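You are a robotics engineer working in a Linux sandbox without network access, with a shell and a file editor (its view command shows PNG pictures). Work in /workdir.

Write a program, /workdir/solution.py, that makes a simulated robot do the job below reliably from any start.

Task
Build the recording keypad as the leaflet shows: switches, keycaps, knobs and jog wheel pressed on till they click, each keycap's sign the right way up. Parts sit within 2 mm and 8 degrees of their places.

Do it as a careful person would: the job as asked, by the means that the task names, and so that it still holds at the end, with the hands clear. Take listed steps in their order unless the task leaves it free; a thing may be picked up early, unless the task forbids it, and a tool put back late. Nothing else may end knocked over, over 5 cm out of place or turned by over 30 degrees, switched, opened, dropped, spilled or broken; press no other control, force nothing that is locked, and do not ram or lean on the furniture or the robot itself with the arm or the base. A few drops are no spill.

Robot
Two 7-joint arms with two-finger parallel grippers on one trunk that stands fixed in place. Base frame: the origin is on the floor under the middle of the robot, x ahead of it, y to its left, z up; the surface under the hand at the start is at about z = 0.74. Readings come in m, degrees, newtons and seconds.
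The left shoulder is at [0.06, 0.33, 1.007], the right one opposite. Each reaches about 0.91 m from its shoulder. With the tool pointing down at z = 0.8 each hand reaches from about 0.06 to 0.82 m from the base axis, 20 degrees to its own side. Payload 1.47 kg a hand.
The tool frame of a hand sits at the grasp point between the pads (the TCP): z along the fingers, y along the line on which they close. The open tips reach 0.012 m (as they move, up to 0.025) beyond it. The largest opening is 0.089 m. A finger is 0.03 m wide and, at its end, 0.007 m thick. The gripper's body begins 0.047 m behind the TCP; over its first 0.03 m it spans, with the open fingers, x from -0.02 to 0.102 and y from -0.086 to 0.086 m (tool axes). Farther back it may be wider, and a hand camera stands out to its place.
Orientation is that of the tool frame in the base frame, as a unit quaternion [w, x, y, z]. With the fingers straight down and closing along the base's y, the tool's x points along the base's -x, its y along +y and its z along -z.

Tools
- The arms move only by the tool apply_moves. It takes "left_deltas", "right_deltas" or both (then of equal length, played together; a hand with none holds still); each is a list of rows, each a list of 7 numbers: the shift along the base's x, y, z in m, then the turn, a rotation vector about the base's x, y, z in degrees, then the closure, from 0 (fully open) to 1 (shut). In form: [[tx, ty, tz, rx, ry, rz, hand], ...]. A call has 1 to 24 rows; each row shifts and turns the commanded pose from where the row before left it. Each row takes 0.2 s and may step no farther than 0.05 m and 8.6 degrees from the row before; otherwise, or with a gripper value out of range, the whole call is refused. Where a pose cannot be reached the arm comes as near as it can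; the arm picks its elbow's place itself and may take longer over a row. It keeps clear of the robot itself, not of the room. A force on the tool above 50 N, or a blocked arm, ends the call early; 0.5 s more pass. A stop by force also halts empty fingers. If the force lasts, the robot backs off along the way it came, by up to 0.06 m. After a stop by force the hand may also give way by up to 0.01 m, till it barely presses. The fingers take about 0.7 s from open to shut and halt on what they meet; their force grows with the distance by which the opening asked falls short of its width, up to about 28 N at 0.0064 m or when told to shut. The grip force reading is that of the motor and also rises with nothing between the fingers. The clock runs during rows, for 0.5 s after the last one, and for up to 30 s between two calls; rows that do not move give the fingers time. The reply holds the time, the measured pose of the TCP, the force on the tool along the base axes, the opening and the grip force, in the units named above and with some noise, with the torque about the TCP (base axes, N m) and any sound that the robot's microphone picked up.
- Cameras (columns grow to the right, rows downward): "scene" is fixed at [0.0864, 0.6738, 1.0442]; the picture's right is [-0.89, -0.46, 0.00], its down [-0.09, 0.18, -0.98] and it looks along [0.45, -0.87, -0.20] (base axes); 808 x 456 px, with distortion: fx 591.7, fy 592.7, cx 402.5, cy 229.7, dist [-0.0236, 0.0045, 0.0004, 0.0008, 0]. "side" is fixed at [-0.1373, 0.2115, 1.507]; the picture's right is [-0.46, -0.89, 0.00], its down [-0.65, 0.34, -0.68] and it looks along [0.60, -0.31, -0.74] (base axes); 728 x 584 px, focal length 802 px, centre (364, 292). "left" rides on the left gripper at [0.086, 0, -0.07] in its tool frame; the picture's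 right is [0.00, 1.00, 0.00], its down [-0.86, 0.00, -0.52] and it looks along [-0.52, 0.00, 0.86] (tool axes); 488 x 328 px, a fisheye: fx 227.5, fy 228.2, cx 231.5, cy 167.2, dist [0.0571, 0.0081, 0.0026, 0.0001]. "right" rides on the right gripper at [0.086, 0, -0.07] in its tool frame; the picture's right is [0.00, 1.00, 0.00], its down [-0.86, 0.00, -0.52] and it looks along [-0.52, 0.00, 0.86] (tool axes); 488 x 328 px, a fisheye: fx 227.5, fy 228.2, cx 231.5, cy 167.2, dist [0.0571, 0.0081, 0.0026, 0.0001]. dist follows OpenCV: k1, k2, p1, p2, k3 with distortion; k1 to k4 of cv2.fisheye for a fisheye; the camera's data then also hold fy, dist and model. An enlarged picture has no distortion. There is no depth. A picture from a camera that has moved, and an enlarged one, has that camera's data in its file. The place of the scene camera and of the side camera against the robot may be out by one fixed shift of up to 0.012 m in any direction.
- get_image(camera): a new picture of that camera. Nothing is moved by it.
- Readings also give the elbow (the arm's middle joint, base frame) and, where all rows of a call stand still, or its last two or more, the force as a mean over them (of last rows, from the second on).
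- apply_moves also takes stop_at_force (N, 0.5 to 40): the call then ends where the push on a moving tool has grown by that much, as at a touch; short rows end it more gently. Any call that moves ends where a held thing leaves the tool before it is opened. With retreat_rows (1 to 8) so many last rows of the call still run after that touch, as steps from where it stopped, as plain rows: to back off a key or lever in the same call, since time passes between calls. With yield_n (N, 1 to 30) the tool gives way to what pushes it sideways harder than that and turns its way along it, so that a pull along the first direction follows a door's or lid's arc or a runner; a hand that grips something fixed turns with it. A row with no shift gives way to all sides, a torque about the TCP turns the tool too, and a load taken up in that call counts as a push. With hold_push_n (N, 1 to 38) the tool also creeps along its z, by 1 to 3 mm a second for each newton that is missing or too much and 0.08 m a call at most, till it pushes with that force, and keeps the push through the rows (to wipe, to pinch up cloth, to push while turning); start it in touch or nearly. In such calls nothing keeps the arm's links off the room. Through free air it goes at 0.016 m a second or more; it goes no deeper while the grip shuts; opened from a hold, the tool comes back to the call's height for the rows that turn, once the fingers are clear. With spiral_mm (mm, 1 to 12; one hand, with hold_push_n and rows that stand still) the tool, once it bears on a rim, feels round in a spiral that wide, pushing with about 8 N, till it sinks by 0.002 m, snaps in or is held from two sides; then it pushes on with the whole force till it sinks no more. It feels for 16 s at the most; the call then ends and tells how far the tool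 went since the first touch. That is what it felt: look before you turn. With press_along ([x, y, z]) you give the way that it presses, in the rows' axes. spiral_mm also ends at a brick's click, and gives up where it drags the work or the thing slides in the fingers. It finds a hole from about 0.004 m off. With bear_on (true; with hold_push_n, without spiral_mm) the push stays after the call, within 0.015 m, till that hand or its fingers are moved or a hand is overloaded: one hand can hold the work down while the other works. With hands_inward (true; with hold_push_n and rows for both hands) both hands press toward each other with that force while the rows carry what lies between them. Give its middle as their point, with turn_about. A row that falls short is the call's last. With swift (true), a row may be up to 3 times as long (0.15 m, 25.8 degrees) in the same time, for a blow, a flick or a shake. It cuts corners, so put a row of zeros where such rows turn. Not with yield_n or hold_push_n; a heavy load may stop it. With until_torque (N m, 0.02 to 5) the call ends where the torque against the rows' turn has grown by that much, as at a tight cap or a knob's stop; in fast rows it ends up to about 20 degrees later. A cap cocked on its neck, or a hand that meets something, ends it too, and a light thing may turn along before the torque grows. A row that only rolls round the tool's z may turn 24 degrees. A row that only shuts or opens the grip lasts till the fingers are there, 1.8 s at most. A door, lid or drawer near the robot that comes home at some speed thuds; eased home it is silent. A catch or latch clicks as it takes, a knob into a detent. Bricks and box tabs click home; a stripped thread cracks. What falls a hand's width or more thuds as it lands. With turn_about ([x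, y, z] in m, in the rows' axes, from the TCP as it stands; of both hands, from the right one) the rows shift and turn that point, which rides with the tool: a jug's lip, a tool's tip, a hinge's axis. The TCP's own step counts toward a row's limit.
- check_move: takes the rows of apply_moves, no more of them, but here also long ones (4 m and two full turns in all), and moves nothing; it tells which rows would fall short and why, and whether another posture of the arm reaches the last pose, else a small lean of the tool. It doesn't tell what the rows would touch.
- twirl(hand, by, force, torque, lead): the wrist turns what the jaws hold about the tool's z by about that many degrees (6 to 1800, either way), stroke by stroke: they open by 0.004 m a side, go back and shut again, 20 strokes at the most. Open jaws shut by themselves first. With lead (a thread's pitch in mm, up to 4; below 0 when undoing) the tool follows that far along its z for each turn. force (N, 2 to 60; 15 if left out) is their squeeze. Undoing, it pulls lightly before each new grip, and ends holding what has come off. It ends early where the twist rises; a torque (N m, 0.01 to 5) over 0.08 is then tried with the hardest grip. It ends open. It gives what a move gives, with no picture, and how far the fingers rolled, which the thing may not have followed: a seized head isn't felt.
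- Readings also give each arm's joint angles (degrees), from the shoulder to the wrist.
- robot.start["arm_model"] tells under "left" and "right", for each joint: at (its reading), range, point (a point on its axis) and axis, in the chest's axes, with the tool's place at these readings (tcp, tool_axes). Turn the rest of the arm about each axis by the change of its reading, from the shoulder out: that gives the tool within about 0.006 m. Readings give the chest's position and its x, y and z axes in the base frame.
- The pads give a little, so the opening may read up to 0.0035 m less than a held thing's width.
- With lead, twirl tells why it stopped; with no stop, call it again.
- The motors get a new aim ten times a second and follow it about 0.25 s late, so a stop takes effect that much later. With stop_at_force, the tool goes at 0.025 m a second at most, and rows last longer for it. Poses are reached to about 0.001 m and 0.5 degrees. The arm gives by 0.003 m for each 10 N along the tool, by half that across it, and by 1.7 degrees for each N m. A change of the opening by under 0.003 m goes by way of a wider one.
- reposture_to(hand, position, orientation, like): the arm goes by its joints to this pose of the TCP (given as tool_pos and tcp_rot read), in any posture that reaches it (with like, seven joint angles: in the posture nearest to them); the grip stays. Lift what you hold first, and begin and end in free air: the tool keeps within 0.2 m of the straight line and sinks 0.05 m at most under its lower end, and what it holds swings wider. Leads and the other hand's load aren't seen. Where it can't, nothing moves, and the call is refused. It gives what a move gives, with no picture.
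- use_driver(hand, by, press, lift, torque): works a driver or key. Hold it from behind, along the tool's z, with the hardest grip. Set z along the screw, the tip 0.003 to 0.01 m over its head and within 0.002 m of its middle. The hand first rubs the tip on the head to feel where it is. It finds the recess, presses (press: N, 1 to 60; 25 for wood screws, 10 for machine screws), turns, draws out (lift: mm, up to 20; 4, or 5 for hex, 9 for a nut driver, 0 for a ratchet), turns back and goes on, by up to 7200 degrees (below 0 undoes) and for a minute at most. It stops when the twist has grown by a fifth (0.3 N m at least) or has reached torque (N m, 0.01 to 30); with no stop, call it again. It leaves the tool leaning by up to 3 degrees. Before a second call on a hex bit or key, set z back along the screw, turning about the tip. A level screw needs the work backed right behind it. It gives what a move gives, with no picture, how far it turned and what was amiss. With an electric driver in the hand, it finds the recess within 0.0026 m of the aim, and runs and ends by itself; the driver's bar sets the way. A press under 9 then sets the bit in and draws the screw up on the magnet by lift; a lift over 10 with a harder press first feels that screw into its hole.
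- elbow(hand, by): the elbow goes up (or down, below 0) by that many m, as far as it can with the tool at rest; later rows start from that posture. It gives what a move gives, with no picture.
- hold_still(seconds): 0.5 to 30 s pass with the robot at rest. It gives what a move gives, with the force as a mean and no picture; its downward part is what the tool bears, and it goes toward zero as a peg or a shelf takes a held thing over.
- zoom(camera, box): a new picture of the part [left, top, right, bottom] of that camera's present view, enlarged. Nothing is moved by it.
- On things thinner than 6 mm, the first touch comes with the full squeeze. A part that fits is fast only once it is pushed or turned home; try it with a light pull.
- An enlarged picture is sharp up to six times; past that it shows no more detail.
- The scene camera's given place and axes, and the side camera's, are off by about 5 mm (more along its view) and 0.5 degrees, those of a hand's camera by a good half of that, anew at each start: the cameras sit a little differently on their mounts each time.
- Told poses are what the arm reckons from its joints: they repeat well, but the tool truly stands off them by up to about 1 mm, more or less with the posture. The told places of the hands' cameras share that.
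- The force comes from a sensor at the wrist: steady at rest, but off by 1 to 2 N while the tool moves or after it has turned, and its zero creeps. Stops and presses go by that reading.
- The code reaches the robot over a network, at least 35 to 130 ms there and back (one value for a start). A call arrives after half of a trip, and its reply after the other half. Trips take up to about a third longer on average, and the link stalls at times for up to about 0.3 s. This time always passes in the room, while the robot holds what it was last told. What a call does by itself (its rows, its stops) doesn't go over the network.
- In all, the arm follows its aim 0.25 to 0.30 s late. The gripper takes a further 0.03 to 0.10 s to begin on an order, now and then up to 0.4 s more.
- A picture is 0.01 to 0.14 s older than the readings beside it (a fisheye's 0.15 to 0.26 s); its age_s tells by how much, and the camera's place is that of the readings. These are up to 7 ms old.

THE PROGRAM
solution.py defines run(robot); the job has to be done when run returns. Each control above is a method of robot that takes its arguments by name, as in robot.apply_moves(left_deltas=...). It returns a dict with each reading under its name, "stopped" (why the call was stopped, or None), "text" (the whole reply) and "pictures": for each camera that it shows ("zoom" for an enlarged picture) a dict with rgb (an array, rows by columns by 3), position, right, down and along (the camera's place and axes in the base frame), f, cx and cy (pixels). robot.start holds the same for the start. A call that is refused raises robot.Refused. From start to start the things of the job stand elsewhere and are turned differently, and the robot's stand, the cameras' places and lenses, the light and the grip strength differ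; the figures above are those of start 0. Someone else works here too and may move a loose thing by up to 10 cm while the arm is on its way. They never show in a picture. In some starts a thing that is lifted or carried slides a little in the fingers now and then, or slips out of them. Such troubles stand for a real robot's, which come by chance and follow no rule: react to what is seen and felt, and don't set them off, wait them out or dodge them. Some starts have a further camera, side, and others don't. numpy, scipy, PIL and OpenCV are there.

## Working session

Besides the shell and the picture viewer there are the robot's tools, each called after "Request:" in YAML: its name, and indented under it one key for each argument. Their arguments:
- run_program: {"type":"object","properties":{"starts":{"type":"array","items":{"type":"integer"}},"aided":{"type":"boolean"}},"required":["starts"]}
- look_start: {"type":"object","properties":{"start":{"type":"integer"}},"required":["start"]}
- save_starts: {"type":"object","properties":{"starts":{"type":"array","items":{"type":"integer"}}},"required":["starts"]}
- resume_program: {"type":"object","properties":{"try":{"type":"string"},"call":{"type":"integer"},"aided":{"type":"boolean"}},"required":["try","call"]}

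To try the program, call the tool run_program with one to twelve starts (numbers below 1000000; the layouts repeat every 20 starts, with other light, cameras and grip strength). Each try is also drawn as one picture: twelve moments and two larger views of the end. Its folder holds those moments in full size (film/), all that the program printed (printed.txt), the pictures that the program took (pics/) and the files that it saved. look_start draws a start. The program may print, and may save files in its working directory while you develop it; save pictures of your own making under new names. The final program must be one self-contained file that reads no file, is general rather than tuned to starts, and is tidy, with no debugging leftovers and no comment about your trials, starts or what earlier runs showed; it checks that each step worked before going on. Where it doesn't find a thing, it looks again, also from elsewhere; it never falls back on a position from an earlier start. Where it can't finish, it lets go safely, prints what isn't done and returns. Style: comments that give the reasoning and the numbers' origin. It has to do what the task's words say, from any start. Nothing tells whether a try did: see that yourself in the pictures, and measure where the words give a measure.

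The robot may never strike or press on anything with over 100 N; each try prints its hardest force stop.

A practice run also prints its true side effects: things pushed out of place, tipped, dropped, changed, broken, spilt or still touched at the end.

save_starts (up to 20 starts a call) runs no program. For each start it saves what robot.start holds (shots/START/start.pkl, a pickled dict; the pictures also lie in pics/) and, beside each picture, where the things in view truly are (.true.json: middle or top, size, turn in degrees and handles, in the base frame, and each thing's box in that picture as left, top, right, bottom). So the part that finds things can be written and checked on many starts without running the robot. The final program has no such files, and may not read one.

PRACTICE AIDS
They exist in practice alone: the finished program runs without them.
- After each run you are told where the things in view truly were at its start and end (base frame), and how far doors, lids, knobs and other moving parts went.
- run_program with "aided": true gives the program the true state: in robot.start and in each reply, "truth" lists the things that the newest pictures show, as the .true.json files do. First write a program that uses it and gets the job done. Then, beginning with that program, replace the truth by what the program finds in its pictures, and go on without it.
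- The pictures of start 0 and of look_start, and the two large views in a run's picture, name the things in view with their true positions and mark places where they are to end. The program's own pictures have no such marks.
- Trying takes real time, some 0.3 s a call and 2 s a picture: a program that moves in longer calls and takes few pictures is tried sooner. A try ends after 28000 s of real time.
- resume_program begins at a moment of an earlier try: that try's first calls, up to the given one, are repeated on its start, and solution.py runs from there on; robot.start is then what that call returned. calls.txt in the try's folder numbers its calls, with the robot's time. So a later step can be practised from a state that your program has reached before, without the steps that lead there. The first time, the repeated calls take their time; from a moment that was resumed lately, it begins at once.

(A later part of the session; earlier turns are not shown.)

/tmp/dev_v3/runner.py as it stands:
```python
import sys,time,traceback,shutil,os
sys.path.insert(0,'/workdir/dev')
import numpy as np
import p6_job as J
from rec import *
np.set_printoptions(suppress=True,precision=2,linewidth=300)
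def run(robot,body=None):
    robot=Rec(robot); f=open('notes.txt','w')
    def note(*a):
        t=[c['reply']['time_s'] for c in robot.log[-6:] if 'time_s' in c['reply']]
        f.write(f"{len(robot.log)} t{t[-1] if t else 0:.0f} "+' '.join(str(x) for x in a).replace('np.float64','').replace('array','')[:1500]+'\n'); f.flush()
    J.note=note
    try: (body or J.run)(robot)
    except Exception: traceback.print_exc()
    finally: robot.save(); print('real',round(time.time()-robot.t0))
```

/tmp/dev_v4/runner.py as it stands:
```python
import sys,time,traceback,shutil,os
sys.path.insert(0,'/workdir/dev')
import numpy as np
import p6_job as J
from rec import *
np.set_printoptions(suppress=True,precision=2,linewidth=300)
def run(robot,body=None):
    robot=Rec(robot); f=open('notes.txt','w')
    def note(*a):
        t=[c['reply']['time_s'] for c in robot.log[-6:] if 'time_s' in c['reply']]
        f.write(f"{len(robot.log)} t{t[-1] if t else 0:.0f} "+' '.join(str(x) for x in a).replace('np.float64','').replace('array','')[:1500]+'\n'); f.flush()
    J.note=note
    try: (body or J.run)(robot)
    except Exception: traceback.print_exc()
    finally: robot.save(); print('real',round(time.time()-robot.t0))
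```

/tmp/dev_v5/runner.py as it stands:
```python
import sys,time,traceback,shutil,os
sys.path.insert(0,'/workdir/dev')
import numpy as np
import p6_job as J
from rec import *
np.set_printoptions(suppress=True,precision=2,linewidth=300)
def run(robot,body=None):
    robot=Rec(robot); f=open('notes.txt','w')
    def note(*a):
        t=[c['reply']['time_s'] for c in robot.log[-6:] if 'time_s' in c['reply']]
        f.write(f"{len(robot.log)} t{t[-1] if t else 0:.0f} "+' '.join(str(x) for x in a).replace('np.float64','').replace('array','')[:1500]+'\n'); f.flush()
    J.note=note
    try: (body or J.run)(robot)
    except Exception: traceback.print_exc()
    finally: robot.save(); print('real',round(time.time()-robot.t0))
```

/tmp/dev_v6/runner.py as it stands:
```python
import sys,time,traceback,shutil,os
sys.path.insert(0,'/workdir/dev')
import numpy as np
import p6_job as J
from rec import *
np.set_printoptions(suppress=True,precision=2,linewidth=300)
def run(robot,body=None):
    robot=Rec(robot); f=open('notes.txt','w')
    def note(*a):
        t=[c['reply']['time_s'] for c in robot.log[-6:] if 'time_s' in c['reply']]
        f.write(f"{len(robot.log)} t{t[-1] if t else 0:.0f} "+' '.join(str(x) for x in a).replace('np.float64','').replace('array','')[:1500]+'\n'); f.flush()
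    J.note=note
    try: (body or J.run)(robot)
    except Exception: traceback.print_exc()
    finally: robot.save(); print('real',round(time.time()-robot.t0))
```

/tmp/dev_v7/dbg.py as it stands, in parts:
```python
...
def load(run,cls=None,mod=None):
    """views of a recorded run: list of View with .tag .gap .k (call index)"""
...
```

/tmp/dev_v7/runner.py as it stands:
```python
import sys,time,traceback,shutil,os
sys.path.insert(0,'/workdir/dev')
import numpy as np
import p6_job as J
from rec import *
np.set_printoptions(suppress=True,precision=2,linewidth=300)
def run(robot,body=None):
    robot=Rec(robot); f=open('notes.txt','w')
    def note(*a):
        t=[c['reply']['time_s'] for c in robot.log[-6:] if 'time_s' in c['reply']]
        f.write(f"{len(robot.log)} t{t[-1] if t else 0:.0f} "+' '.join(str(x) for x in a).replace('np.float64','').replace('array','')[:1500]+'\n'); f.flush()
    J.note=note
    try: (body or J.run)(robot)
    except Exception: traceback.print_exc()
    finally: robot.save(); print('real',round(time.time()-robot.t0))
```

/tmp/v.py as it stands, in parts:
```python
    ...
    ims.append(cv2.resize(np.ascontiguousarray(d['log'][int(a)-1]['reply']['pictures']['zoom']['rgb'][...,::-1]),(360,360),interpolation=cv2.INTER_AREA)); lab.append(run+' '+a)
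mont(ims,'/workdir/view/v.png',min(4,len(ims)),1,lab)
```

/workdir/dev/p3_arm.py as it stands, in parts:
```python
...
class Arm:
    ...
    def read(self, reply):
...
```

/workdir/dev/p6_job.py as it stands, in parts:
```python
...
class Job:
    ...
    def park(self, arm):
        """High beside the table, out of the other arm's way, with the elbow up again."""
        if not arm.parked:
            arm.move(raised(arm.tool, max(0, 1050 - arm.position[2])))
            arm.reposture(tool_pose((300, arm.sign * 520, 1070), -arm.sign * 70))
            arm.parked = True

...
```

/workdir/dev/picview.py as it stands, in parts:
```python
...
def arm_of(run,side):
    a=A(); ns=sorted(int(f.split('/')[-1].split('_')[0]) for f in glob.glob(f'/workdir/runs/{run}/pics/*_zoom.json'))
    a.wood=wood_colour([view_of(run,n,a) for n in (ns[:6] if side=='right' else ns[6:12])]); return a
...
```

Request:
run_program:
  starts: [224,225,226,227,228,229,231,235,237,240,251,260]

```text
start 224: the program ran to its end; ended at 755 s after 504 calls; force stops 0; side effects: none; picture: runs/022_start224/film.png
truly, at the start (base frame, m): keypad case middle [0.551, 0.118, 0.757], turned -153.0 degrees; key switch middle [0.336, 0.275, 0.749], turned 105.0 degrees; key switch middle [0.327, 0.217, 0.749], turned 56.0 degrees; key switch middle [0.365, 0.314, 0.749], turned 75.0 degrees; key switch middle [0.365, 0.205, 0.749], turned -20.0 degrees; key switch middle [0.487, 0.355, 0.754], turned -90.0 degrees; key switch middle [0.373, 0.376, 0.749], turned 155.0 degrees; key switch middle [0.487, 0.295, 0.754], turned -90.0 degrees; key switch middle [0.487, 0.265, 0.754], turned -90.0 degrees; blue keycap middle [0.421, -0.036, 0.745], turned -29.0 degrees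; black keycap middle [0.302, -0.037, 0.745], turned -29.0 degrees; green keycap middle [0.592, -0.019, 0.745], turned 88.0 degrees; red keycap middle [0.37, 0.018, 0.745], turned -137.0 degrees; orange keycap middle [0.424, -0.184, 0.745], turned -108.0 degrees; purple keycap middle [0.304, -0.105, 0.745], turned 91.0 degrees; yellow keycap middle [0.545, -0.071, 0.745], turned -89.0 degrees
truly, at the end (base frame, m): keypad case middle [0.551, 0.119, 0.757], turned -152.0 degrees; key switch middle [0.592, 0.141, 0.763], turned 117.0 degrees; key switch middle [0.57, 0.13, 0.763], turned 28.0 degrees; key switch middle [0.527, 0.158, 0.763], turned 118.0 degrees; key switch middle [0.571, 0.181, 0.763], turned 27.0 degrees; key switch middle [0.549, 0.17, 0.763], turned -153.0 degrees; key switch middle [0.614, 0.153, 0.763], turned 117.0 degrees; key switch middle [0.593, 0.193, 0.763], turned -62.0 degrees; key switch middle [0.548, 0.118, 0.763], turned -153.0 degrees; blue keycap middle [0.593, 0.193, 0.775], turned -152.0 degrees; black keycap middle [0.571, 0.181, 0.775], turned -153.0 degrees; green keycap middle [0.549, 0.17, 0.775], turned -152.0 degrees; red keycap middle [0.527, 0.158, 0.775], turned -153.0 degrees; orange keycap middle [0.614, 0.153, 0.775], turned -152.0 degrees; purple keycap middle [0.592, 0.141, 0.775], turned -152.0 degrees; yellow keycap middle [0.57, 0.13, 0.775], turned -153.0 degrees
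switch: the part has slipped out of the fingers
All parts clicked and were seen home.
real 1217

start 225: the program ran to its end; ended at 739 s after 493 calls; force stops 0; side effects: none; picture: runs/022_start225/film.png
truly, at the start (base frame, m): keypad case middle [0.52, 0.057, 0.757], turned -66.0 degrees; key switch middle [0.292, 0.216, 0.749], turned -174.0 degrees; key switch middle [0.332, 0.233, 0.749], turned 65.0 degrees; key switch middle [0.374, 0.241, 0.749], turned 134.0 degrees; key switch middle [0.437, 0.215, 0.754], turned -90.0 degrees; key switch middle [0.61, 0.245, 0.749], turned -82.0 degrees; key switch middle [0.487, 0.275, 0.754], turned -90.0 degrees; key switch middle [0.487, 0.245, 0.754], turned -90.0 degrees; key switch middle [0.487, 0.215, 0.754], turned -90.0 degrees; blue keycap middle [0.469, -0.182, 0.745], turned -73.0 degrees; black keycap middle [0.314, -0.206, 0.745], turned -50.0 degrees; green keycap middle [0.413, -0.091, 0.745], turned 174.0 degrees; red keycap middle [0.369, -0.024, 0.745], turned 27.0 degrees; orange keycap middle [0.395, -0.216, 0.745], turned 128.0 degrees; purple keycap middle [0.349, -0.151, 0.745], turned -65.0 degrees; yellow keycap middle [0.575, -0.087, 0.745], turned -89.0 degrees
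truly, at the end (base frame, m): keypad case middle [0.519, 0.057, 0.757], turned -66.0 degrees; key switch middle [0.478, 0.035, 0.763], turned 25.0 degrees; key switch middle [0.499, 0.099, 0.763], turned 24.0 degrees; key switch middle [0.488, 0.122, 0.763], turned 114.0 degrees; key switch middle [0.509, 0.077, 0.763], turned -155.0 degrees; key switch middle [0.458, 0.081, 0.763], turned -65.0 degrees; key switch middle [0.468, 0.058, 0.763], turned -155.0 degrees; key switch middle [0.447, 0.104, 0.763], turned -66.0 degrees; key switch middle [0.519, 0.054, 0.763], turned -66.0 degrees; blue keycap middle [0.447, 0.104, 0.775], turned -65.0 degrees; black keycap middle [0.458, 0.081, 0.775], turned -65.0 degrees; green keycap middle [0.468, 0.058, 0.775], turned -66.0 degrees; red keycap middle [0.478, 0.035, 0.775], turned -66.0 degrees; orange keycap middle [0.488, 0.122, 0.775], turned -65.0 degrees; purple keycap middle [0.499, 0.099, 0.775], turned -66.0 degrees; yellow keycap middle [0.509, 0.077, 0.775], turned -65.0 degrees
switch: the part has slipped out of the fingers
All parts clicked and were seen home.
real 1199

start 226: the program ran to its end; ended at 693 s after 474 calls; force stops 0; side effects: none; picture: runs/022_start226/film.png
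truly, at the start (base frame, m): keypad case middle [0.409, -0.034, 0.757], turned -95.0 degrees; key switch middle [0.366, 0.138, 0.749], turned -86.0 degrees; key switch middle [0.487, 0.175, 0.754], turned -90.0 degrees; key switch middle [0.487, 0.145, 0.754], turned -90.0 degrees; key switch middle [0.424, 0.143, 0.749], turned 82.0 degrees; key switch middle [0.408, 0.217, 0.749], turned -4.0 degrees; key switch middle [0.537, 0.175, 0.754], turned -90.0 degrees; key switch middle [0.537, 0.145, 0.754], turned -90.0 degrees; key switch middle [0.635, 0.027, 0.749], turned 6.0 degrees; blue keycap middle [0.484, -0.169, 0.745], turned -109.0 degrees; black keycap middle [0.464, -0.345, 0.745], turned -54.0 degrees; green keycap middle [0.534, -0.277, 0.745], turned -90.0 degrees; red keycap middle [0.515, -0.071, 0.745], turned 12.0 degrees; orange keycap middle [0.575, -0.229, 0.745], turned 17.0 degrees; purple keycap middle [0.423, -0.28, 0.745], turned -24.0 degrees; yellow keycap middle [0.643, -0.069, 0.745], turned -158.0 degrees
truly, at the end (base frame, m): keypad case middle [0.408, -0.035, 0.757], turned -94.0 degrees; key switch middle [0.408, -0.013, 0.763], turned -94.0 degrees; key switch middle [0.367, 0.041, 0.763], turned -94.0 degrees; key switch middle [0.41, 0.012, 0.763], turned -94.0 degrees; key switch middle [0.412, 0.037, 0.763], turned 176.0 degrees; key switch middle [0.365, 0.016, 0.763], turned -4.0 degrees; key switch middle [0.362, -0.034, 0.763], turned -94.0 degrees; key switch middle [0.407, -0.037, 0.763], turned -94.0 degrees; key switch middle [0.364, -0.009, 0.763], turned -4.0 degrees; blue keycap middle [0.367, 0.041, 0.775], turned -94.0 degrees; black keycap middle [0.365, 0.016, 0.775], turned -94.0 degrees; green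 keycap middle [0.364, -0.009, 0.775], turned -94.0 degrees; red keycap middle [0.362, -0.034, 0.775], turned -94.0 degrees; orange keycap middle [0.412, 0.037, 0.775], turned -95.0 degrees; purple keycap middle [0.41, 0.012, 0.775], turned -94.0 degrees; yellow keycap middle [0.408, -0.013, 0.775], turned -94.0 degrees
gold knob: the fingers did not close on the gold knob
All parts clicked and were seen home.
real 1217

start 227: the program ran to its end; ended at 642 s after 433 calls; force stops 0; side effects: none; picture: runs/022_start227/film.png
truly, at the start (base frame, m): keypad case middle [0.327, -0.088, 0.757], turned -177.0 degrees; key switch middle [0.394, 0.248, 0.754], turned -93.0 degrees; key switch middle [0.392, 0.218, 0.754], turned -93.0 degrees; key switch middle [0.339, 0.163, 0.749], turned -8.0 degrees; key switch middle [0.335, 0.029, 0.749], turned -98.0 degrees; key switch middle [0.444, 0.245, 0.754], turned -93.0 degrees; key switch middle [0.442, 0.215, 0.754], turned -93.0 degrees; key switch middle [0.441, 0.185, 0.754], turned -93.0 degrees; key switch middle [0.44, 0.093, 0.749], turned -38.0 degrees; blue keycap middle [0.477, -0.264, 0.745], turned 144.0 degrees; black keycap middle [0.33, -0.296, 0.745], turned 111.0 degrees; green keycap middle [0.561, -0.221, 0.745], turned -29.0 degrees; red keycap middle [0.315, -0.189, 0.745], turned -96.0 degrees; orange keycap middle [0.52, -0.345, 0.745], turned -140.0 degrees; purple keycap middle [0.411, -0.263, 0.745], turned -13.0 degrees; yellow keycap middle [0.488, -0.195, 0.745], turned -82.0 degrees
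truly, at the end (base frame, m): keypad case middle [0.326, -0.089, 0.757], turned -178.0 degrees; key switch middle [0.396, -0.04, 0.763], turned -88.0 degrees; key switch middle [0.371, -0.041, 0.763], turned -88.0 degrees; key switch middle [0.348, -0.087, 0.763], turned 2.0 degrees; key switch middle [0.398, -0.085, 0.763], turned -88.0 degrees; key switch middle [0.321, -0.043, 0.763], turned -177.0 degrees; key switch middle [0.346, -0.042, 0.763], turned -178.0 degrees; key switch middle [0.373, -0.086, 0.763], turned -177.0 degrees; key switch middle [0.323, -0.088, 0.763], turned -88.0 degrees; blue keycap middle [0.396, -0.04, 0.775], turned -177.0 degrees; black keycap middle [0.371, -0.041, 0.775], turned -178.0 degrees; green keycap middle [0.346, -0.042, 0.775], turned -178.0 degrees; red keycap middle [0.321, -0.043, 0.775], turned -178.0 degrees; orange keycap middle [0.398, -0.085, 0.775], turned -177.0 degrees; purple keycap middle [0.373, -0.086, 0.775], turned -178.0 degrees; yellow keycap middle [0.348, -0.087, 0.775], turned -177.0 degrees
All parts clicked and were seen home.
real 1196

start 228: the program ran to its end; ended at 695 s after 469 calls; force stops 0; side effects: none; picture: runs/022_start228/film.png
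truly, at the start (base frame, m): keypad case middle [0.462, 0.06, 0.757], turned -90.0 degrees; key switch middle [0.396, 0.294, 0.754], turned -95.0 degrees; key switch middle [0.271, 0.248, 0.749], turned 38.0 degrees; key switch middle [0.498, 0.272, 0.749], turned -38.0 degrees; key switch middle [0.289, 0.117, 0.749], turned -109.0 degrees; key switch middle [0.445, 0.336, 0.748], turned -81.0 degrees; key switch middle [0.443, 0.26, 0.754], turned -95.0 degrees; key switch middle [0.441, 0.23, 0.754], turned -95.0 degrees; key switch middle [0.439, 0.201, 0.754], turned -95.0 degrees; blue keycap middle [0.369, -0.169, 0.745], turned 73.0 degrees; black keycap middle [0.306, -0.227, 0.745], turned 91.0 degrees; green keycap middle [0.493, -0.224, 0.745], turned -86.0 degrees; red keycap middle [0.308, -0.047, 0.745], turned -145.0 degrees; orange keycap middle [0.337, -0.296, 0.745], turned -163.0 degrees; purple keycap middle [0.337, -0.124, 0.745], turned -148.0 degrees; yellow keycap middle [0.603, -0.039, 0.745], turned -62.0 degrees
truly, at the end (base frame, m): keypad case middle [0.461, 0.06, 0.757], turned -89.0 degrees; key switch middle [0.414, 0.106, 0.763], turned -89.0 degrees; key switch middle [0.459, 0.107, 0.763], turned 0.0 degrees; key switch middle [0.415, 0.081, 0.763], turned -90.0 degrees; key switch middle [0.459, 0.132, 0.763], turned -90.0 degrees; key switch middle [0.415, 0.056, 0.763], turned 90.0 degrees; key switch middle [0.414, 0.131, 0.763], turned -89.0 degrees; key switch middle [0.46, 0.057, 0.763], turned -90.0 degrees; key switch middle [0.46, 0.082, 0.763], turned -90.0 degrees; blue keycap middle [0.414, 0.131, 0.775], turned -89.0 degrees; black keycap middle [0.414, 0.106, 0.775], turned -90.0 degrees; green keycap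 middle [0.415, 0.081, 0.775], turned -89.0 degrees; red keycap middle [0.415, 0.056, 0.775], turned -89.0 degrees; orange keycap middle [0.459, 0.132, 0.775], turned -89.0 degrees; purple keycap middle [0.459, 0.107, 0.775], turned -89.0 degrees; yellow keycap middle [0.46, 0.082, 0.775], turned -90.0 degrees
All parts clicked and were seen home.
real 1241

start 229: the program ran to its end; ended at 866 s after 514 calls; force stops 0; side effects: none; picture: runs/022_start229/film.png
truly, at the start (base frame, m): keypad case middle [0.462, 0.16, 0.757], turned -90.0 degrees; key switch middle [0.307, 0.316, 0.749], turned -78.0 degrees; key switch middle [0.353, 0.378, 0.749], turned 34.0 degrees; key switch middle [0.263, 0.282, 0.749], turned -79.0 degrees; key switch middle [0.246, 0.244, 0.749], turned -40.0 degrees; key switch middle [0.513, 0.471, 0.749], turned -133.0 degrees; key switch middle [0.437, 0.375, 0.754], turned -90.0 degrees; key switch middle [0.437, 0.345, 0.754], turned -90.0 degrees; key switch middle [0.318, 0.257, 0.749], turned 134.0 degrees; blue keycap middle [0.391, -0.044, 0.745], turned -69.0 degrees; black keycap middle [0.355, -0.165, 0.745], turned 19.0 degrees; green keycap middle [0.49, -0.07, 0.745], turned 168.0 degrees; red keycap middle [0.322, 0.19, 0.745], turned 112.0 degrees; orange keycap middle [0.341, -0.103, 0.745], turned -12.0 degrees; purple keycap middle [0.247, 0.012, 0.745], turned 60.0 degrees; yellow keycap middle [0.511, -0.026, 0.745], turned 99.0 degrees
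truly, at the end (base frame, m): keypad case middle [0.461, 0.16, 0.757], turned -90.0 degrees; key switch middle [0.415, 0.182, 0.763], turned -89.0 degrees; key switch middle [0.415, 0.157, 0.763], turned -179.0 degrees; key switch middle [0.415, 0.232, 0.763], turned -89.0 degrees; key switch middle [0.415, 0.207, 0.763], turned -90.0 degrees; key switch middle [0.46, 0.182, 0.763], turned -179.0 degrees; key switch middle [0.46, 0.207, 0.763], turned -90.0 degrees; key switch middle [0.46, 0.232, 0.763], turned -90.0 degrees; key switch middle [0.46, 0.157, 0.763], turned 90.0 degrees; blue keycap middle [0.415, 0.232, 0.775], turned -90.0 degrees; black keycap middle [0.415, 0.207, 0.775], turned -90.0 degrees; green keycap middle [0.415, 0.182, 0.775], turned -90.0 degrees; red keycap middle [0.415, 0.157, 0.775], turned -89.0 degrees; orange keycap middle [0.46, 0.232, 0.775], turned -89.0 degrees; purple keycap middle [0.46, 0.207, 0.775], turned -90.0 degrees; yellow keycap middle [0.46, 0.182, 0.775], turned -90.0 degrees
switch: the switch is not where it was seen
All parts clicked and were seen home.
real 1538

start 231: the program ran to its end; ended at 655 s after 443 calls; force stops 0; side effects: none; picture: runs/022_start231/film.png
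truly, at the start (base frame, m): keypad case middle [0.374, -0.038, 0.757], turned -66.0 degrees; key switch middle [0.363, 0.255, 0.749], turned 69.0 degrees; key switch middle [0.387, 0.175, 0.754], turned -90.0 degrees; key switch middle [0.311, 0.113, 0.749], turned 117.0 degrees; key switch middle [0.387, 0.115, 0.754], turned -90.0 degrees; key switch middle [0.555, 0.125, 0.749], turned 79.0 degrees; key switch middle [0.592, 0.114, 0.749], turned -107.0 degrees; key switch middle [0.437, 0.145, 0.754], turned -90.0 degrees; key switch middle [0.518, 0.122, 0.749], turned 42.0 degrees; blue keycap middle [0.518, -0.133, 0.745], turned -123.0 degrees; black keycap middle [0.456, -0.284, 0.745], turned 42.0 degrees; green keycap middle [0.573, -0.226, 0.745], turned 149.0 degrees; red keycap middle [0.335, -0.2, 0.745], turned -109.0 degrees; orange keycap middle [0.555, -0.374, 0.745], turned -153.0 degrees; purple keycap middle [0.37, -0.247, 0.745], turned -60.0 degrees; yellow keycap middle [0.569, -0.085, 0.745], turned 105.0 degrees
truly, at the end (base frame, m): keypad case middle [0.373, -0.04, 0.757], turned -65.0 degrees; key switch middle [0.352, 0.003, 0.763], turned 25.0 degrees; key switch middle [0.373, -0.043, 0.763], turned -154.0 degrees; key switch middle [0.342, 0.025, 0.763], turned 115.0 degrees; key switch middle [0.363, -0.02, 0.763], turned -155.0 degrees; key switch middle [0.311, -0.016, 0.763], turned 25.0 degrees; key switch middle [0.332, -0.062, 0.763], turned -155.0 degrees; key switch middle [0.301, 0.006, 0.763], turned -155.0 degrees; key switch middle [0.322, -0.039, 0.763], turned 25.0 degrees; blue keycap middle [0.301, 0.006, 0.775], turned -65.0 degrees; black keycap middle [0.311, -0.016, 0.775], turned -65.0 degrees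; green keycap middle [0.322, -0.039, 0.775], turned -65.0 degrees; red keycap middle [0.332, -0.062, 0.775], turned -65.0 degrees; orange keycap middle [0.342, 0.025, 0.775], turned -64.0 degrees; purple keycap middle [0.352, 0.003, 0.775], turned -65.0 degrees; yellow keycap middle [0.363, -0.02, 0.775], turned -64.0 degrees
All parts clicked and were seen home.
real 1121

start 235: the program ran to its end; ended at 811 s after 496 calls; force stops 0; side effects: none; picture: runs/022_start235/film.png
truly, at the start (base frame, m): keypad case middle [0.587, 0.096, 0.757], turned -173.0 degrees; key switch middle [0.41, 0.367, 0.749], turned 84.0 degrees; key switch middle [0.376, 0.281, 0.749], turned -118.0 degrees; key switch middle [0.365, 0.319, 0.749], turned 138.0 degrees; key switch middle [0.446, 0.151, 0.749], turned -145.0 degrees; key switch middle [0.537, 0.355, 0.754], turned -90.0 degrees; key switch middle [0.646, 0.286, 0.749], turned -179.0 degrees; key switch middle [0.537, 0.295, 0.754], turned -90.0 degrees; key switch middle [0.515, 0.21, 0.749], turned -110.0 degrees; blue keycap middle [0.488, -0.108, 0.745], turned 70.0 degrees; black keycap middle [0.384, -0.169, 0.745], turned 149.0 degrees; green keycap middle [0.578, -0.082, 0.745], turned -98.0 degrees; red keycap middle [0.396, 0.067, 0.745], turned -90.0 degrees; orange keycap middle [0.467, -0.229, 0.745], turned 153.0 degrees; purple keycap middle [0.435, -0.023, 0.745], turned 33.0 degrees; yellow keycap middle [0.582, -0.037, 0.745], turned -93.0 degrees
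truly, at the end (base frame, m): keypad case middle [0.587, 0.096, 0.757], turned -173.0 degrees; key switch middle [0.653, 0.15, 0.763], turned 97.0 degrees; key switch middle [0.628, 0.147, 0.763], turned -83.0 degrees; key switch middle [0.603, 0.144, 0.763], turned 97.0 degrees; key switch middle [0.608, 0.1, 0.763], turned -173.0 degrees; key switch middle [0.584, 0.097, 0.763], turned -83.0 degrees; key switch middle [0.578, 0.141, 0.763], turned 97.0 degrees; key switch middle [0.633, 0.103, 0.763], turned -84.0 degrees; key switch middle [0.658, 0.106, 0.763], turned -83.0 degrees; blue keycap middle [0.653, 0.15, 0.775], turned -173.0 degrees; black keycap middle [0.628, 0.147, 0.775], turned -173.0 degrees; green keycap middle [0.603, 0.144, 0.775], turned -173.0 degrees; red keycap middle [0.578, 0.141, 0.775], turned -173.0 degrees; orange keycap middle [0.658, 0.106, 0.775], turned -172.0 degrees; purple keycap middle [0.633, 0.103, 0.775], turned -173.0 degrees; yellow keycap middle [0.608, 0.1, 0.775], turned -173.0 degrees
switch: the switch is not where it was seen
All parts clicked and were seen home.
real 1410

start 237: the program ran to its end; ended at 778 s after 504 calls; force stops 0; side effects: none; picture: runs/022_start237/film.png
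truly, at the start (base frame, m): keypad case middle [0.404, 0.131, 0.757], turned 21.0 degrees; key switch middle [0.532, 0.362, 0.754], turned -94.0 degrees; key switch middle [0.441, 0.285, 0.749], turned -88.0 degrees; key switch middle [0.376, 0.297, 0.749], turned -83.0 degrees; key switch middle [0.525, 0.272, 0.754], turned -94.0 degrees; key switch middle [0.581, 0.358, 0.754], turned -94.0 degrees; key switch middle [0.579, 0.328, 0.754], turned -94.0 degrees; key switch middle [0.577, 0.299, 0.754], turned -94.0 degrees; key switch middle [0.575, 0.269, 0.754], turned -94.0 degrees; blue keycap middle [0.603, -0.123, 0.745], turned -93.0 degrees; black keycap middle [0.344, -0.22, 0.745], turned 150.0 degrees; green keycap middle [0.434, -0.031, 0.745], turned 42.0 degrees; red keycap middle [0.364, -0.021, 0.745], turned -9.0 degrees; orange keycap middle [0.474, -0.178, 0.745], turned 15.0 degrees; purple keycap middle [0.298, -0.026, 0.745], turned 173.0 degrees; yellow keycap middle [0.627, 0.11, 0.745], turned 50.0 degrees
truly, at the end (base frame, m): keypad case middle [0.403, 0.131, 0.757], turned 21.0 degrees; key switch middle [0.36, 0.114, 0.763], turned -159.0 degrees; key switch middle [0.336, 0.105, 0.763], turned -159.0 degrees; key switch middle [0.422, 0.089, 0.763], turned -159.0 degrees; key switch middle [0.383, 0.123, 0.763], turned -159.0 degrees; key switch middle [0.407, 0.131, 0.763], turned -70.0 degrees; key switch middle [0.352, 0.063, 0.763], turned -159.0 degrees; key switch middle [0.376, 0.072, 0.763], turned -159.0 degrees; key switch middle [0.399, 0.08, 0.763], turned -69.0 degrees; blue keycap middle [0.352, 0.063, 0.775], turned 21.0 degrees; black keycap middle [0.376, 0.072, 0.775], turned 21.0 degrees; green keycap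 middle [0.399, 0.08, 0.775], turned 21.0 degrees; red keycap middle [0.422, 0.089, 0.775], turned 21.0 degrees; orange keycap middle [0.336, 0.105, 0.775], turned 21.0 degrees; purple keycap middle [0.36, 0.114, 0.775], turned 21.0 degrees; yellow keycap middle [0.383, 0.123, 0.775], turned 21.0 degrees
switch: the fingers did not close on the switch
jog wheel: the arm fell short
All parts clicked and were seen home.
real 1399

start 240: the program ran to its end; ended at 720 s after 491 calls; force stops 0; side effects: none; picture: runs/022_start240/film.png
truly, at the start (base frame, m): keypad case middle [0.326, -0.034, 0.757], turned -179.0 degrees; key switch middle [0.26, 0.135, 0.749], turned 103.0 degrees; key switch middle [0.303, 0.083, 0.749], turned -5.0 degrees; key switch middle [0.369, 0.069, 0.749], turned -148.0 degrees; key switch middle [0.387, 0.115, 0.754], turned -90.0 degrees; key switch middle [0.544, 0.171, 0.749], turned 171.0 degrees; key switch middle [0.437, 0.175, 0.754], turned -90.0 degrees; key switch middle [0.437, 0.145, 0.754], turned -90.0 degrees; key switch middle [0.534, 0.024, 0.749], turned -116.0 degrees; blue keycap middle [0.503, -0.183, 0.745], turned -66.0 degrees; black keycap middle [0.465, -0.396, 0.745], turned 80.0 degrees; green keycap middle [0.545, -0.304, 0.745], turned -117.0 degrees; red keycap middle [0.464, -0.09, 0.745], turned 11.0 degrees; orange keycap middle [0.431, -0.324, 0.745], turned 29.0 degrees; purple keycap middle [0.337, -0.149, 0.745], turned -179.0 degrees; yellow keycap middle [0.494, -0.231, 0.745], turned -94.0 degrees
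truly, at the end (base frame, m): keypad case middle [0.326, -0.034, 0.757], turned -178.0 degrees; key switch middle [0.372, -0.032, 0.763], turned 92.0 degrees; key switch middle [0.321, 0.012, 0.763], turned -88.0 degrees; key switch middle [0.397, -0.031, 0.763], turned -88.0 degrees; key switch middle [0.396, 0.014, 0.763], turned -88.0 degrees; key switch middle [0.323, -0.033, 0.763], turned 92.0 degrees; key switch middle [0.371, 0.013, 0.763], turned -178.0 degrees; key switch middle [0.346, 0.013, 0.763], turned -87.0 degrees; key switch middle [0.348, -0.032, 0.763], turned -178.0 degrees; blue keycap middle [0.396, 0.014, 0.775], turned -178.0 degrees; black keycap middle [0.371, 0.013, 0.775], turned -179.0 degrees; green keycap middle [0.346, 0.013, 0.775], turned -178.0 degrees; red keycap middle [0.321, 0.012, 0.775], turned -178.0 degrees; orange keycap middle [0.397, -0.031, 0.775], turned -179.0 degrees; purple keycap middle [0.372, -0.032, 0.775], turned -179.0 degrees; yellow keycap middle [0.348, -0.032, 0.775], turned -179.0 degrees
switch: the part has slipped out of the fingers
All parts clicked and were seen home.
real 1307

start 251: the program ran to its end; ended at 666 s after 469 calls; force stops 0; side effects: none; picture: runs/022_start251/film.png
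truly, at the start (base frame, m): keypad case middle [0.374, -0.038, 0.757], turned -66.0 degrees; key switch middle [0.363, 0.254, 0.749], turned 69.0 degrees; key switch middle [0.387, 0.175, 0.754], turned -90.0 degrees; key switch middle [0.311, 0.113, 0.749], turned 117.0 degrees; key switch middle [0.387, 0.115, 0.754], turned -90.0 degrees; key switch middle [0.556, 0.125, 0.749], turned 79.0 degrees; key switch middle [0.592, 0.114, 0.749], turned -107.0 degrees; key switch middle [0.437, 0.145, 0.754], turned -90.0 degrees; key switch middle [0.518, 0.122, 0.749], turned 42.0 degrees; blue keycap middle [0.518, -0.133, 0.745], turned -123.0 degrees; black keycap middle [0.456, -0.284, 0.745], turned 42.0 degrees; green keycap middle [0.573, -0.226, 0.745], turned 149.0 degrees; red keycap middle [0.335, -0.2, 0.745], turned -109.0 degrees; orange keycap middle [0.555, -0.374, 0.745], turned -153.0 degrees; purple keycap middle [0.37, -0.247, 0.745], turned -60.0 degrees; yellow keycap middle [0.569, -0.085, 0.745], turned 105.0 degrees
truly, at the end (base frame, m): keypad case middle [0.373, -0.039, 0.757], turned -65.0 degrees; key switch middle [0.352, 0.003, 0.763], turned 25.0 degrees; key switch middle [0.332, -0.061, 0.763], turned -155.0 degrees; key switch middle [0.342, 0.026, 0.763], turned 115.0 degrees; key switch middle [0.363, -0.019, 0.763], turned -155.0 degrees; key switch middle [0.301, 0.007, 0.763], turned 25.0 degrees; key switch middle [0.322, -0.038, 0.763], turned -155.0 degrees; key switch middle [0.373, -0.042, 0.763], turned -155.0 degrees; key switch middle [0.311, -0.016, 0.763], turned 25.0 degrees; blue keycap middle [0.301, 0.007, 0.775], turned -65.0 degrees; black keycap middle [0.311, -0.016, 0.775], turned -65.0 degrees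; green keycap middle [0.322, -0.038, 0.775], turned -65.0 degrees; red keycap middle [0.332, -0.061, 0.775], turned -66.0 degrees; orange keycap middle [0.342, 0.026, 0.775], turned -65.0 degrees; purple keycap middle [0.352, 0.003, 0.775], turned -64.0 degrees; yellow keycap middle [0.363, -0.019, 0.775], turned -66.0 degrees
All parts clicked and were seen home.
real 1068

start 260: the program ran to its end; ended at 797 s after 530 calls; force stops 0; side effects: none; picture: runs/022_start260/film.png
truly, at the start (base frame, m): keypad case middle [0.326, -0.034, 0.757], turned -179.0 degrees; key switch middle [0.26, 0.135, 0.749], turned 103.0 degrees; key switch middle [0.303, 0.083, 0.749], turned -5.0 degrees; key switch middle [0.369, 0.069, 0.749], turned -148.0 degrees; key switch middle [0.387, 0.115, 0.754], turned -90.0 degrees; key switch middle [0.544, 0.171, 0.749], turned 171.0 degrees; key switch middle [0.437, 0.175, 0.754], turned -90.0 degrees; key switch middle [0.437, 0.145, 0.754], turned -90.0 degrees; key switch middle [0.534, 0.024, 0.749], turned -116.0 degrees; blue keycap middle [0.503, -0.183, 0.745], turned -66.0 degrees; black keycap middle [0.465, -0.396, 0.745], turned 80.0 degrees; green keycap middle [0.545, -0.304, 0.745], turned -117.0 degrees; red keycap middle [0.464, -0.09, 0.745], turned 11.0 degrees; orange keycap middle [0.431, -0.324, 0.745], turned 29.0 degrees; purple keycap middle [0.337, -0.149, 0.745], turned -179.0 degrees; yellow keycap middle [0.494, -0.231, 0.745], turned -94.0 degrees
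truly, at the end (base frame, m): keypad case middle [0.326, -0.034, 0.757], turned -179.0 degrees; key switch middle [0.373, -0.032, 0.763], turned 92.0 degrees; key switch middle [0.348, -0.032, 0.763], turned 1.0 degrees; key switch middle [0.398, -0.031, 0.763], turned -89.0 degrees; key switch middle [0.322, 0.012, 0.763], turned -89.0 degrees; key switch middle [0.347, 0.013, 0.763], turned -178.0 degrees; key switch middle [0.372, 0.013, 0.763], turned -89.0 degrees; key switch middle [0.397, 0.014, 0.763], turned -178.0 degrees; key switch middle [0.323, -0.033, 0.763], turned -89.0 degrees; blue keycap middle [0.397, 0.014, 0.775], turned -178.0 degrees; black keycap middle [0.372, 0.013, 0.775], turned -178.0 degrees; green keycap middle [0.347, 0.013, 0.775], turned -180.0 degrees; red keycap middle [0.322, 0.012, 0.775], turned -179.0 degrees; orange keycap middle [0.398, -0.031, 0.775], turned -178.0 degrees; purple keycap middle [0.373, -0.032, 0.775], turned -179.0 degrees; yellow keycap middle [0.348, -0.032, 0.775], turned -179.0 degrees
gold knob: the gold knob is not where it was seen
pink knob: the part has slipped out of the fingers
All parts clicked and were seen home.
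real 1431
```

```bash
cd /workdir; cat solution.py; cat > dev/summ.py <<'EOF'
"""short digest of runs' notes"""
import sys,re,glob,numpy as np
from collections import Counter
for run in sys.argv[1:]:
  for d in sorted(glob.glob(f'/workdir/runs/{run}*')):
    L=open(d+'/notes.txt').read().splitlines(); n=Counter(l.split()[0] for l in L if ' home ' in l)
    far=[l for l in L if ' home ' in l and n[l.split()[0]]>1]; L=[l for l in L if l not in far]
    def vals(key,i,L=L): return [float(re.findall(r'-?\d+\.\d+',l.split(key)[1])[i]) for l in L if key in l]
    print('==',d.split('/')[-1],L[-1].split()[1],'min inspect %.2f hold %.2f case %.2f home %.2f'%tuple(min(vals(k,0) or [9]) for k in (' inspect ',' hold ',' case ',' home ')),'far %d min %.2f'%(len(far),min(vals(' home ',0,far) or [9])),'close homes',len(vals(' home ',0)))
    for l in L:
        w=l.split(); k=w[2]; f=[float(x) for x in re.findall(r'-?\d+\.\d*',l)]
        if k=='survey':
            P=re.findall(r'([a-z ]+):(\d\.\d+)@(\S+)',l); odd=[f'{a.strip()}:{b}@{c}' for a,b,c in P if float(b)<.35 or '/T' in c]
            if odd: print('  ',w[0],'survey',len(P),*odd)
            continue
        if (k in('TROUBLE','examine','rescue','note') or 'press False' in l or 'more' in l or (k=='plan' and f[0]>12) or (k=='inspect' and f[0]<.5) or (k=='case' and f[0]<.45) or (k=='home' and f[0]<.4)
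            or (k=='hold' and (f[0]<.42 or max(map(abs,f[1:4]))>3.5 or max(map(abs,f[4:7]))>3)) or (k=='mount' and (f[-1]>.8 or w[4]!='4'))): print('  ',re.sub(r'\s+',' ',l)[:130])
EOF
timeout 60 python3 dev/summ.py 022
```

```text
import sys
sys.path.insert(0,'/workdir/dev')
from runner import run
== 022_start224 t749 min inspect 0.71 hold 0.63 case 0.57 home 0.71 far 39 min 0.26 close homes 21
   110 t200 TROUBLE the part has slipped out of the fingers
   134 survey 17 switch:0.49@458,210/T97
   169 t300 press False [ 0.8 -0.1] [ 0.5 -0.7 3.3] [-5.5 0.7 10.5] False
   170 t301 press more spiral True [-0.5 -0.8 -0.9] [ 0.2 -0.1 1.1] : it sank and bears again, or is held from
   188 t324 press False [-0.4 -0.4] [-0.2 -0.5 0.5] [-1.6 -0.3 3.7] False
   189 t325 press more True [-0.3 -0.1 -0.5] [-6.8 0.7 10.4] False
   430 t652 press False [0.4 0.8] [0.1 0.5 8.6] [ 0.1 0. -0.4] True
   431 t654 press more spiral True [-0.3 0.4 -0.2] [-0.4 0.3 0.9] : it sank and bears again, or is held from
== 022_start225 t733 min inspect 0.75 hold 0.65 case 0.62 home 0.67 far 36 min 0.22 close homes 25
   99 t176 TROUBLE the part has slipped out of the fingers
   123 survey 17 switch:0.47@507,2/T98
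   206 t336 press False [-0.2 -0. ] [-0.2 0.4 3.2] [-0.6 1.5 -0.2] True
   207 t338 press more spiral True [-0.1 0.5 -0.1] [-0.4 0.6 0. ] : it sank and bears again, or is held from
   409 t614 press False [-0.1 0.2] [0.3 0. 1.1] [-1.9 0.7 5.9] False
   410 t615 press more True [ 0. -0.2 -1. ] [-2.3 1. 8.2] False
   480 t715 press False [ 0.1 -0. ] [ 0.5 0.1 10.1] [-0.6 -0.5 0.1] True
   481 t718 press more spiral True [-0. -0.3 0.5] [0.2 0.4 0. ] ): it sank and bears again, or is held fro
== 022_start226 t687 min inspect 0.74 hold 0.74 case 0.56 home 0.43 far 39 min 0.54 close homes 20
   115 t193 press False [-0.4 0.6] [ 0.3 -0.4 2.8] [ 0.4 -1.4 -0.7] True
   116 t195 press more spiral True [ 0.1 -0.4 -0.5] [ 0.6 -0.2 0.7] ): it sank and bears again, or is held fro
   190 t293 press False [-0.1 0.1] [-0.2 0.2 2.9] [-0.3 1.9 0. ] True
   191 t295 press more spiral True [-0.3 0.6 -0.8] [-0.5 1.5 0.4] : it sank and bears again, or is held from
   363 t534 TROUBLE the fingers did not close on the gold knob
   441 t640 press False [ 0. -0.7] [ 0.4 -0.1 9.3] [ 0. 0.3 -0.3] True
   442 t642 press more spiral True [ 0.4 -0.1 0.1] [ 0.7 -0.3 0.9] : it sank and bears again, or is held from
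== 022_start227 t636 min inspect 0.69 hold 0.68 case 0.57 home 0.69 far 39 min 0.53 close homes 20
   93 t172 press False [-0.2 -0. ] [-0.4 0.4 2.5] [-1.4 -0.9 -0.5] True
   94 t174 press more spiral True [-0.6 0.1 -0.4] [-0.4 -0.4 0.3] ): it sank and bears again, or is held fro
   156 t257 press False [ 1. -0.3] [0.2 0.6 3.3] [-1. -0.1 0.8] True
   157 t260 press more spiral True [-0.6 -0.1 -1.1] [-0.5 0.4 0. ] ): it sank and bears again, or is held fro
   404 t598 press False [-0.7 0.5] [-0.1 -0.2 9.3] [-0.4 -0.1 -0.1] True
   405 t600 press more spiral True [-0.1 -0.3 -1.3] [ 0.2 -0.5 -0.1] ): it sank and bears again, or is held fro
== 022_start228 t689 min inspect 0.72 hold 0.53 case 0.53 home 0.56 far 39 min 0.00 close homes 24
   43 survey 20 switch:0.43@445,336/T97
   440 t642 note stay 88
   442 t648 note stay 112
== 022_start229 t860 min inspect 0.13 hold 0.63 case 0.54 home 0.51 far 39 min 0.06 close homes 23
   179 t294 examine 0.14 0.17 180 159
   179 t294 inspect switch 0.14 (([356.1, 391.5, 749.2]), -154, 180) 
   181 t328 examine 0.13 0.13 142 146
   181 t328 inspect switch 0.13 (([357.5, 397. , 748.5]), 36, 142) 
   181 t328 TROUBLE the switch is not where it was seen
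   204 survey 13 switch:0.42@331,439/T98
   270 t519 plan left 43.1 move [257. 6. 768.] tw 29 lean 0 [302. 100. 740.] 102 [-11. 0. 22.7]
   440 t763 press False [ 0.4 -0. ] [ 0.7 -0.3 9.2] [ 0.3 -0.2 -0.1] True
   441 t765 press more spiral True [ 0.2 -0. -0.2] [0.5 0.4 1.3] : it sank and bears again, or is held from
   479 t815 press False [-0. -0.6] [ 0.7 -0.3 10. ] [-0.1 0.2 -0.2] True
   480 t818 press more spiral True [ 0. 0.2 -0.9] [0.2 0. 0. ] : it sank and bears again, or is held from
== 022_start231 t648 min inspect 0.78 hold 0.73 case 0.61 home 0.41 far 39 min 0.57 close homes 20
   369 t538 press False [0.5 0.6] [0.7 1. 9.4] [0.1 0.1 0.1] True
   370 t542 press more spiral True [ 0.4 0.1 -0.7] [-1. -0.4 1.2] ): it sank and bears again, or is held fro
== 022_start235 t803 min inspect 0.04 hold 0.64 case 0.55 home 0.66 far 39 min 0.51 close homes 20
   47 t117 examine 0.04 0.06 142 145
   47 t117 inspect switch 0.04 (([656.4, 298.6, 748.5]), 28, 142) 
   49 t139 examine 0.09 0.09 142 133
   49 t139 inspect switch 0.09 (([648.7, 299. , 748.5]), -61, 142) 
   49 t139 TROUBLE the switch is not where it was seen
   72 survey 20 switch:0.50@718,342/T99
   210 t385 plan left 36.4 move [719. 342. 768.] tw 173 lean 0 [390. -82. 749.] 92 [ 0. -0. 20.]
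   456 t750 press False [-0.1 -0.3] [ 0.5 -0.8 9. ] [ 0. 0.1 -0.2] True
   457 t753 press more spiral True [ 0. -0.1 -0.7] [0.2 0. 0.2] : it sank and bears again, or is held from
== 022_start237 t773 min inspect 0.21 hold 0.72 case 0.57 home 0.64 far 39 min 0.52 close homes 20
   91 t172 press False [0.5 0.5] [-0.3 -0. 3.1] [-2.3 -0.2 0.2] True
   92 t173 press more spiral True [-0.5 -0.1 -0.7] [-0.2 0.1 0.2] : it sank and bears again, or is held from
   100 t183 TROUBLE the fingers did not close on the switch
   124 survey 17 jog wh:0.58@716,-94/T88 switch:0.37@353,361/T98
   405 t612 press False [-0.2 0.1] [0.3 0.2 8.8] [ 0.1 0. -0.5] True
   406 t616 press more spiral True [-0.3 0.1 -1.8] [-0.2 -0.3 0.3] : it sank and bears again, or is held from
   421 t635 press False [0.2 0.1] [0.3 0. 9. ] [-0.1 0.4 -0.3] True
   422 t637 press more spiral True [-0.2 -0.1 -0.9] [-0.5 0.2 0.1] : it sank and bears again, or is held from
   451 t678 examine 0.12 0.25 90 85
   451 t678 inspect jog wheel 0.21 (([704.9, -88.5, 759.2]), 177, 85) propped
   451 t678 note stay 130
   453 t692 plan right 175.5 move [ 722. -111. 774.] tw -114 lean -34 [ 490. -108. 740.] -89 [-7. 0. 19.4]
   453 t692 note stay 142
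   454 t693 TROUBLE the arm fell short
   493 t758 press False [-0.5 0.5] [ 0. -0.2 10.2] [-0.3 -0.8 0.1] True
   494 t760 press more spiral True [ 0.2 -0. 0.1] [0.3 0.7 0.5] ): it sank and bears again, or is held fro
== 022_start240 t715 min inspect 0.76 hold 0.70 case 0.60 home 0.63 far 39 min 0.54 close homes 20
   86 t153 TROUBLE the part has slipped out of the fingers
   110 survey 18 switch:0.47@353,105/T97
   200 t319 plan left 13.0 move [349. 96. 772.] tw 111 lean 0 [493. 1. 749.] 111 [11. 0. 24.]
   238 t379 press False [-0.4 -0.2] [ 0.2 -0.4 -0.8] [1.5 1.9 3.6] False
   239 t380 press more True [ 0.8 0. -1.7] [ 0.6 5. 10.7] False
   435 t632 press False [ 1. -0.7] [1.1 0.2 9. ] [ 0.1 -0.1 0. ] True
   436 t636 press more spiral True [-0.1 0.1 -1.3] [0.2 1. 0.3] ): it sank and bears again, or is held fro
== 022_start251 t659 min inspect 0.76 hold 0.68 case 0.55 home 0.33 far 39 min 0.51 close homes 20
   283 t402 home yellow keycap 0.33 [ 0.3 -0. -0.1] -0.4
   366 t511 home green keycap 0.39 [ 0.1 -0.1 -0. ] -0.1
   401 t558 press False [-0.4 -0.4] [-0.1 -0.6 9.4] [ 0.1 0.1 -0.1] True
   402 t560 press more spiral True [-0.7 -0.6 -0.8] [0.3 0. 0.9] ): it sank and bears again, or is held fro
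   417 t579 press False [0.2 0.1] [0.3 0.2 8.5] [-0.1 0.1 0. ] True
   418 t582 press more spiral True [-0. -0.3 -0.9] [ 0.3 -0.3 0. ] ): it sank and bears again, or is held fro
== 022_start260 t789 min inspect 0.00 hold 0.64 case 0.55 home 0.62 far 39 min 0.53 close homes 20
   42 survey 20 switch:0.34@260,136 switch:0.32@303,84 switch:0.32@544,171
   154 t241 inspect switch 0.49 (([543.7, 171.1, 749.3]), -9, 0) 
   369 t530 examine 0.01 0.01 0 1
   369 t530 inspect gold knob 0.01 (([791.9, 155.5, 748.5]), 0, 0) 
   371 t541 examine 0.0 0.0 89 69
   371 t541 inspect gold knob 0.0 (([770.6, 139. , 749. ]), -8, 89) 
   371 t541 TROUBLE the gold knob is not where it was seen
   429 t624 note stay 110
   431 t628 plan left 17.8 move [549. 222. 770.] tw -78 lean 0 [ 378. -268. 740.] -117 [-11. 0. 21.5]
   431 t628 note stay 170
   436 t643 TROUBLE the part has slipped out of the fingers
   460 survey 2 pink k:0.40@568,204/T180
   482 t728 hold 0.75 [-2.3 0. 1.8] [ 0. -7. -0.] gap 17.2
```

```bash
cd /workdir; cat > dev/endview.py <<'EOF'
"""endview.py RUN:x,y,yaw ... : the last whole-keypad picture of a try, rectified onto the case at the keycaps' height"""
import sys,json,glob,cv2,numpy as np
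tiles=[]
for a in sys.argv[1:]:
    run,c=a.split(':'); x,y,yaw=map(float,c.split(','))
    fs=sorted(glob.glob(f'/workdir/runs/{run}/pics/*_zoom.json'),key=lambda f:int(f.split('/')[-1].split('_')[0]))
    S=2.0; u,v=np.meshgrid(np.arange(-105,105,1/S),np.arange(76,-76,-1/S)); t=np.radians(yaw)
    P=np.stack([x+u*np.cos(t)-v*np.sin(t),y+u*np.sin(t)+v*np.cos(t),np.full_like(u,779)],-1)/1e3
    for f in fs[::-1]:
        d=json.load(open(f))
        if 0.945<d['position'][2]<1.1: break
    im=cv2.imread(f[:-4]+'png'); q=P-np.array(d['position'])
    z=q@np.array(d['along']); px=d['cx']+d['f']*(q@np.array(d['right']))/z; py=d['cy']+d['f']*(q@np.array(d['down']))/z
    out=cv2.remap(im,px.astype(np.float32),py.astype(np.float32),cv2.INTER_CUBIC)
    cv2.putText(out,f"{run[4:]} pic {f.split('/')[-1].split('_')[0]} ({len(fs)-1-fs.index(f)} later)",(3,14),0,0.5,(0,255,255),1); tiles.append(out)
while len(tiles)%3: tiles.append(np.zeros_like(tiles[0]))
cv2.imwrite('/workdir/view/v.png',np.vstack([np.hstack(tiles[i:i+3]) for i in range(0,len(tiles),3)]))
EOF
timeout 100 python3 dev/endview.py 022_start224:551,119,-152 022_start225:519,57,-66 022_start226:408,-35,-94 022_start227:326,-89,-178 022_start228:461,60,-89 022_start229:461,160,-90 022_start231:373,-40,-65 022_start235:587,96,-173 022_start237:403,131,21 022_start240:326,-34,-178 022_start251:373,-39,-65 022_start260:326,-34,-179; cp view/v.png view/a.png; cat /tmp/v.py /tmp/l.py; sed -n '/^44[0-9] /p;/^4[5-8][0-9] /p' runs/022_start237/notes.txt | grep -v home | cut -c1-170
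```

```text
import sys; sys.path.insert(0,'/workdir/dev')
from dbg import *
ims=[];lab=[]
for a in sys.argv[1:]:
    if '_' in a: d=pickle.load(open(f'/workdir/runs/{a}/log.pkl','rb')); run=a; continue
    ims.append(cv2.resize(np.ascontiguousarray(d['log'][int(a)-1]['reply']['pictures']['zoom']['rgb'][...,::-1]),(360,360),interpolation=cv2.INTER_AREA)); lab.append(run+' '+a)
mont(ims,'/workdir/view/v.png',min(4,len(ims)),1,lab)
import pickle,sys,numpy as np
sys.path.insert(0,'/workdir/dev')
from rec import extra
np.set_printoptions(suppress=True,precision=2,linewidth=250)
d=pickle.load(open(f'/workdir/runs/{sys.argv[1]}/log.pkl','rb'))
for rng in sys.argv[2:]:
    a,b=(map(int,rng.split('-')) if '-' in rng else (int(rng),)*2)
    for k in range(a,min(b,len(d['log']))+1):
        c=d['log'][k-1]; r=c['reply']; A=c['args']
        if c['name']=='zoom': print(k,'zoom',A['camera'],A['box']); continue
        s=A.get('hand') or ('left' if 'left_deltas' in A else 'right')
        rows=np.array(A.get(s+'_deltas',[[0]*7]))
        print(k,c['name'][:5],s,len(rows),(rows[:,:3].sum(0)*1e3).round(1),rows[:,3:6].sum(0).round(1),round(rows[-1,6],2),{x:A[x] for x in A if 'deltas' not in x and x not in('hand','like','orientation')},'t',r['time_s'],'pos',np.array(r[s+'_tool_pos'])*1e3,'F',r[s+'_ft_force'],'gap',round(r[s+'_finger_gap']*1e3,1),'J',np.round(r[s+'_joint angles']).astype(int),[x[:110] for x in extra(r['text'])])
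440 t659 press True [-0.7 -0.1] [-0.4 -0.3 -0.1] [-4.7  1.6 11.4] False
444 t662 case 0.61 [402.4 131.  761.8] 20.7
446 t666 case 0.67 [402.9 131.5 762. ] 20.8
451 t678 examine 0.12 0.25 90 85
451 t678 inspect jog wheel 0.21 (([704.9, -88.5, 759.2]), 177, 85) propped
451 t678 note stay 130
453 t692 inspect jog wheel 0.55 (([723.4, -94.8, 762. ]), -96, 88) 
453 t692 plan right 175.5 move [ 722. -111.  774.] tw -114 lean -34 [ 490. -108.  740.] -89 [-7.   0.  19.4]
453 t692 note stay 142
454 t693 TROUBLE the arm fell short
477 t715 survey [403.37 130.87 762.  ] 20.8 jog wh:0.60@663,-198
481 t742 inspect jog wheel 0.81 (([ 663.4, -198.3,  748.1]), 0, 0) 
481 t742 plan right 0.5 seat [ 663. -198.  769.] tw 78 lean 0 [467. 132. 762.] 92 [ 0.   0.  20.7]
484 t748 grip 44.1 [-0.7  0.  -0.2] [ -5  45  22  89 -20  50 -65]
486 t752 hold 0.82 [ 0.5  0.1 -0.2] [-0.1 -0.   0. ] gap 44.1
487 t752 case 0.75 [403.6 131.5 761.8] 20.7
```

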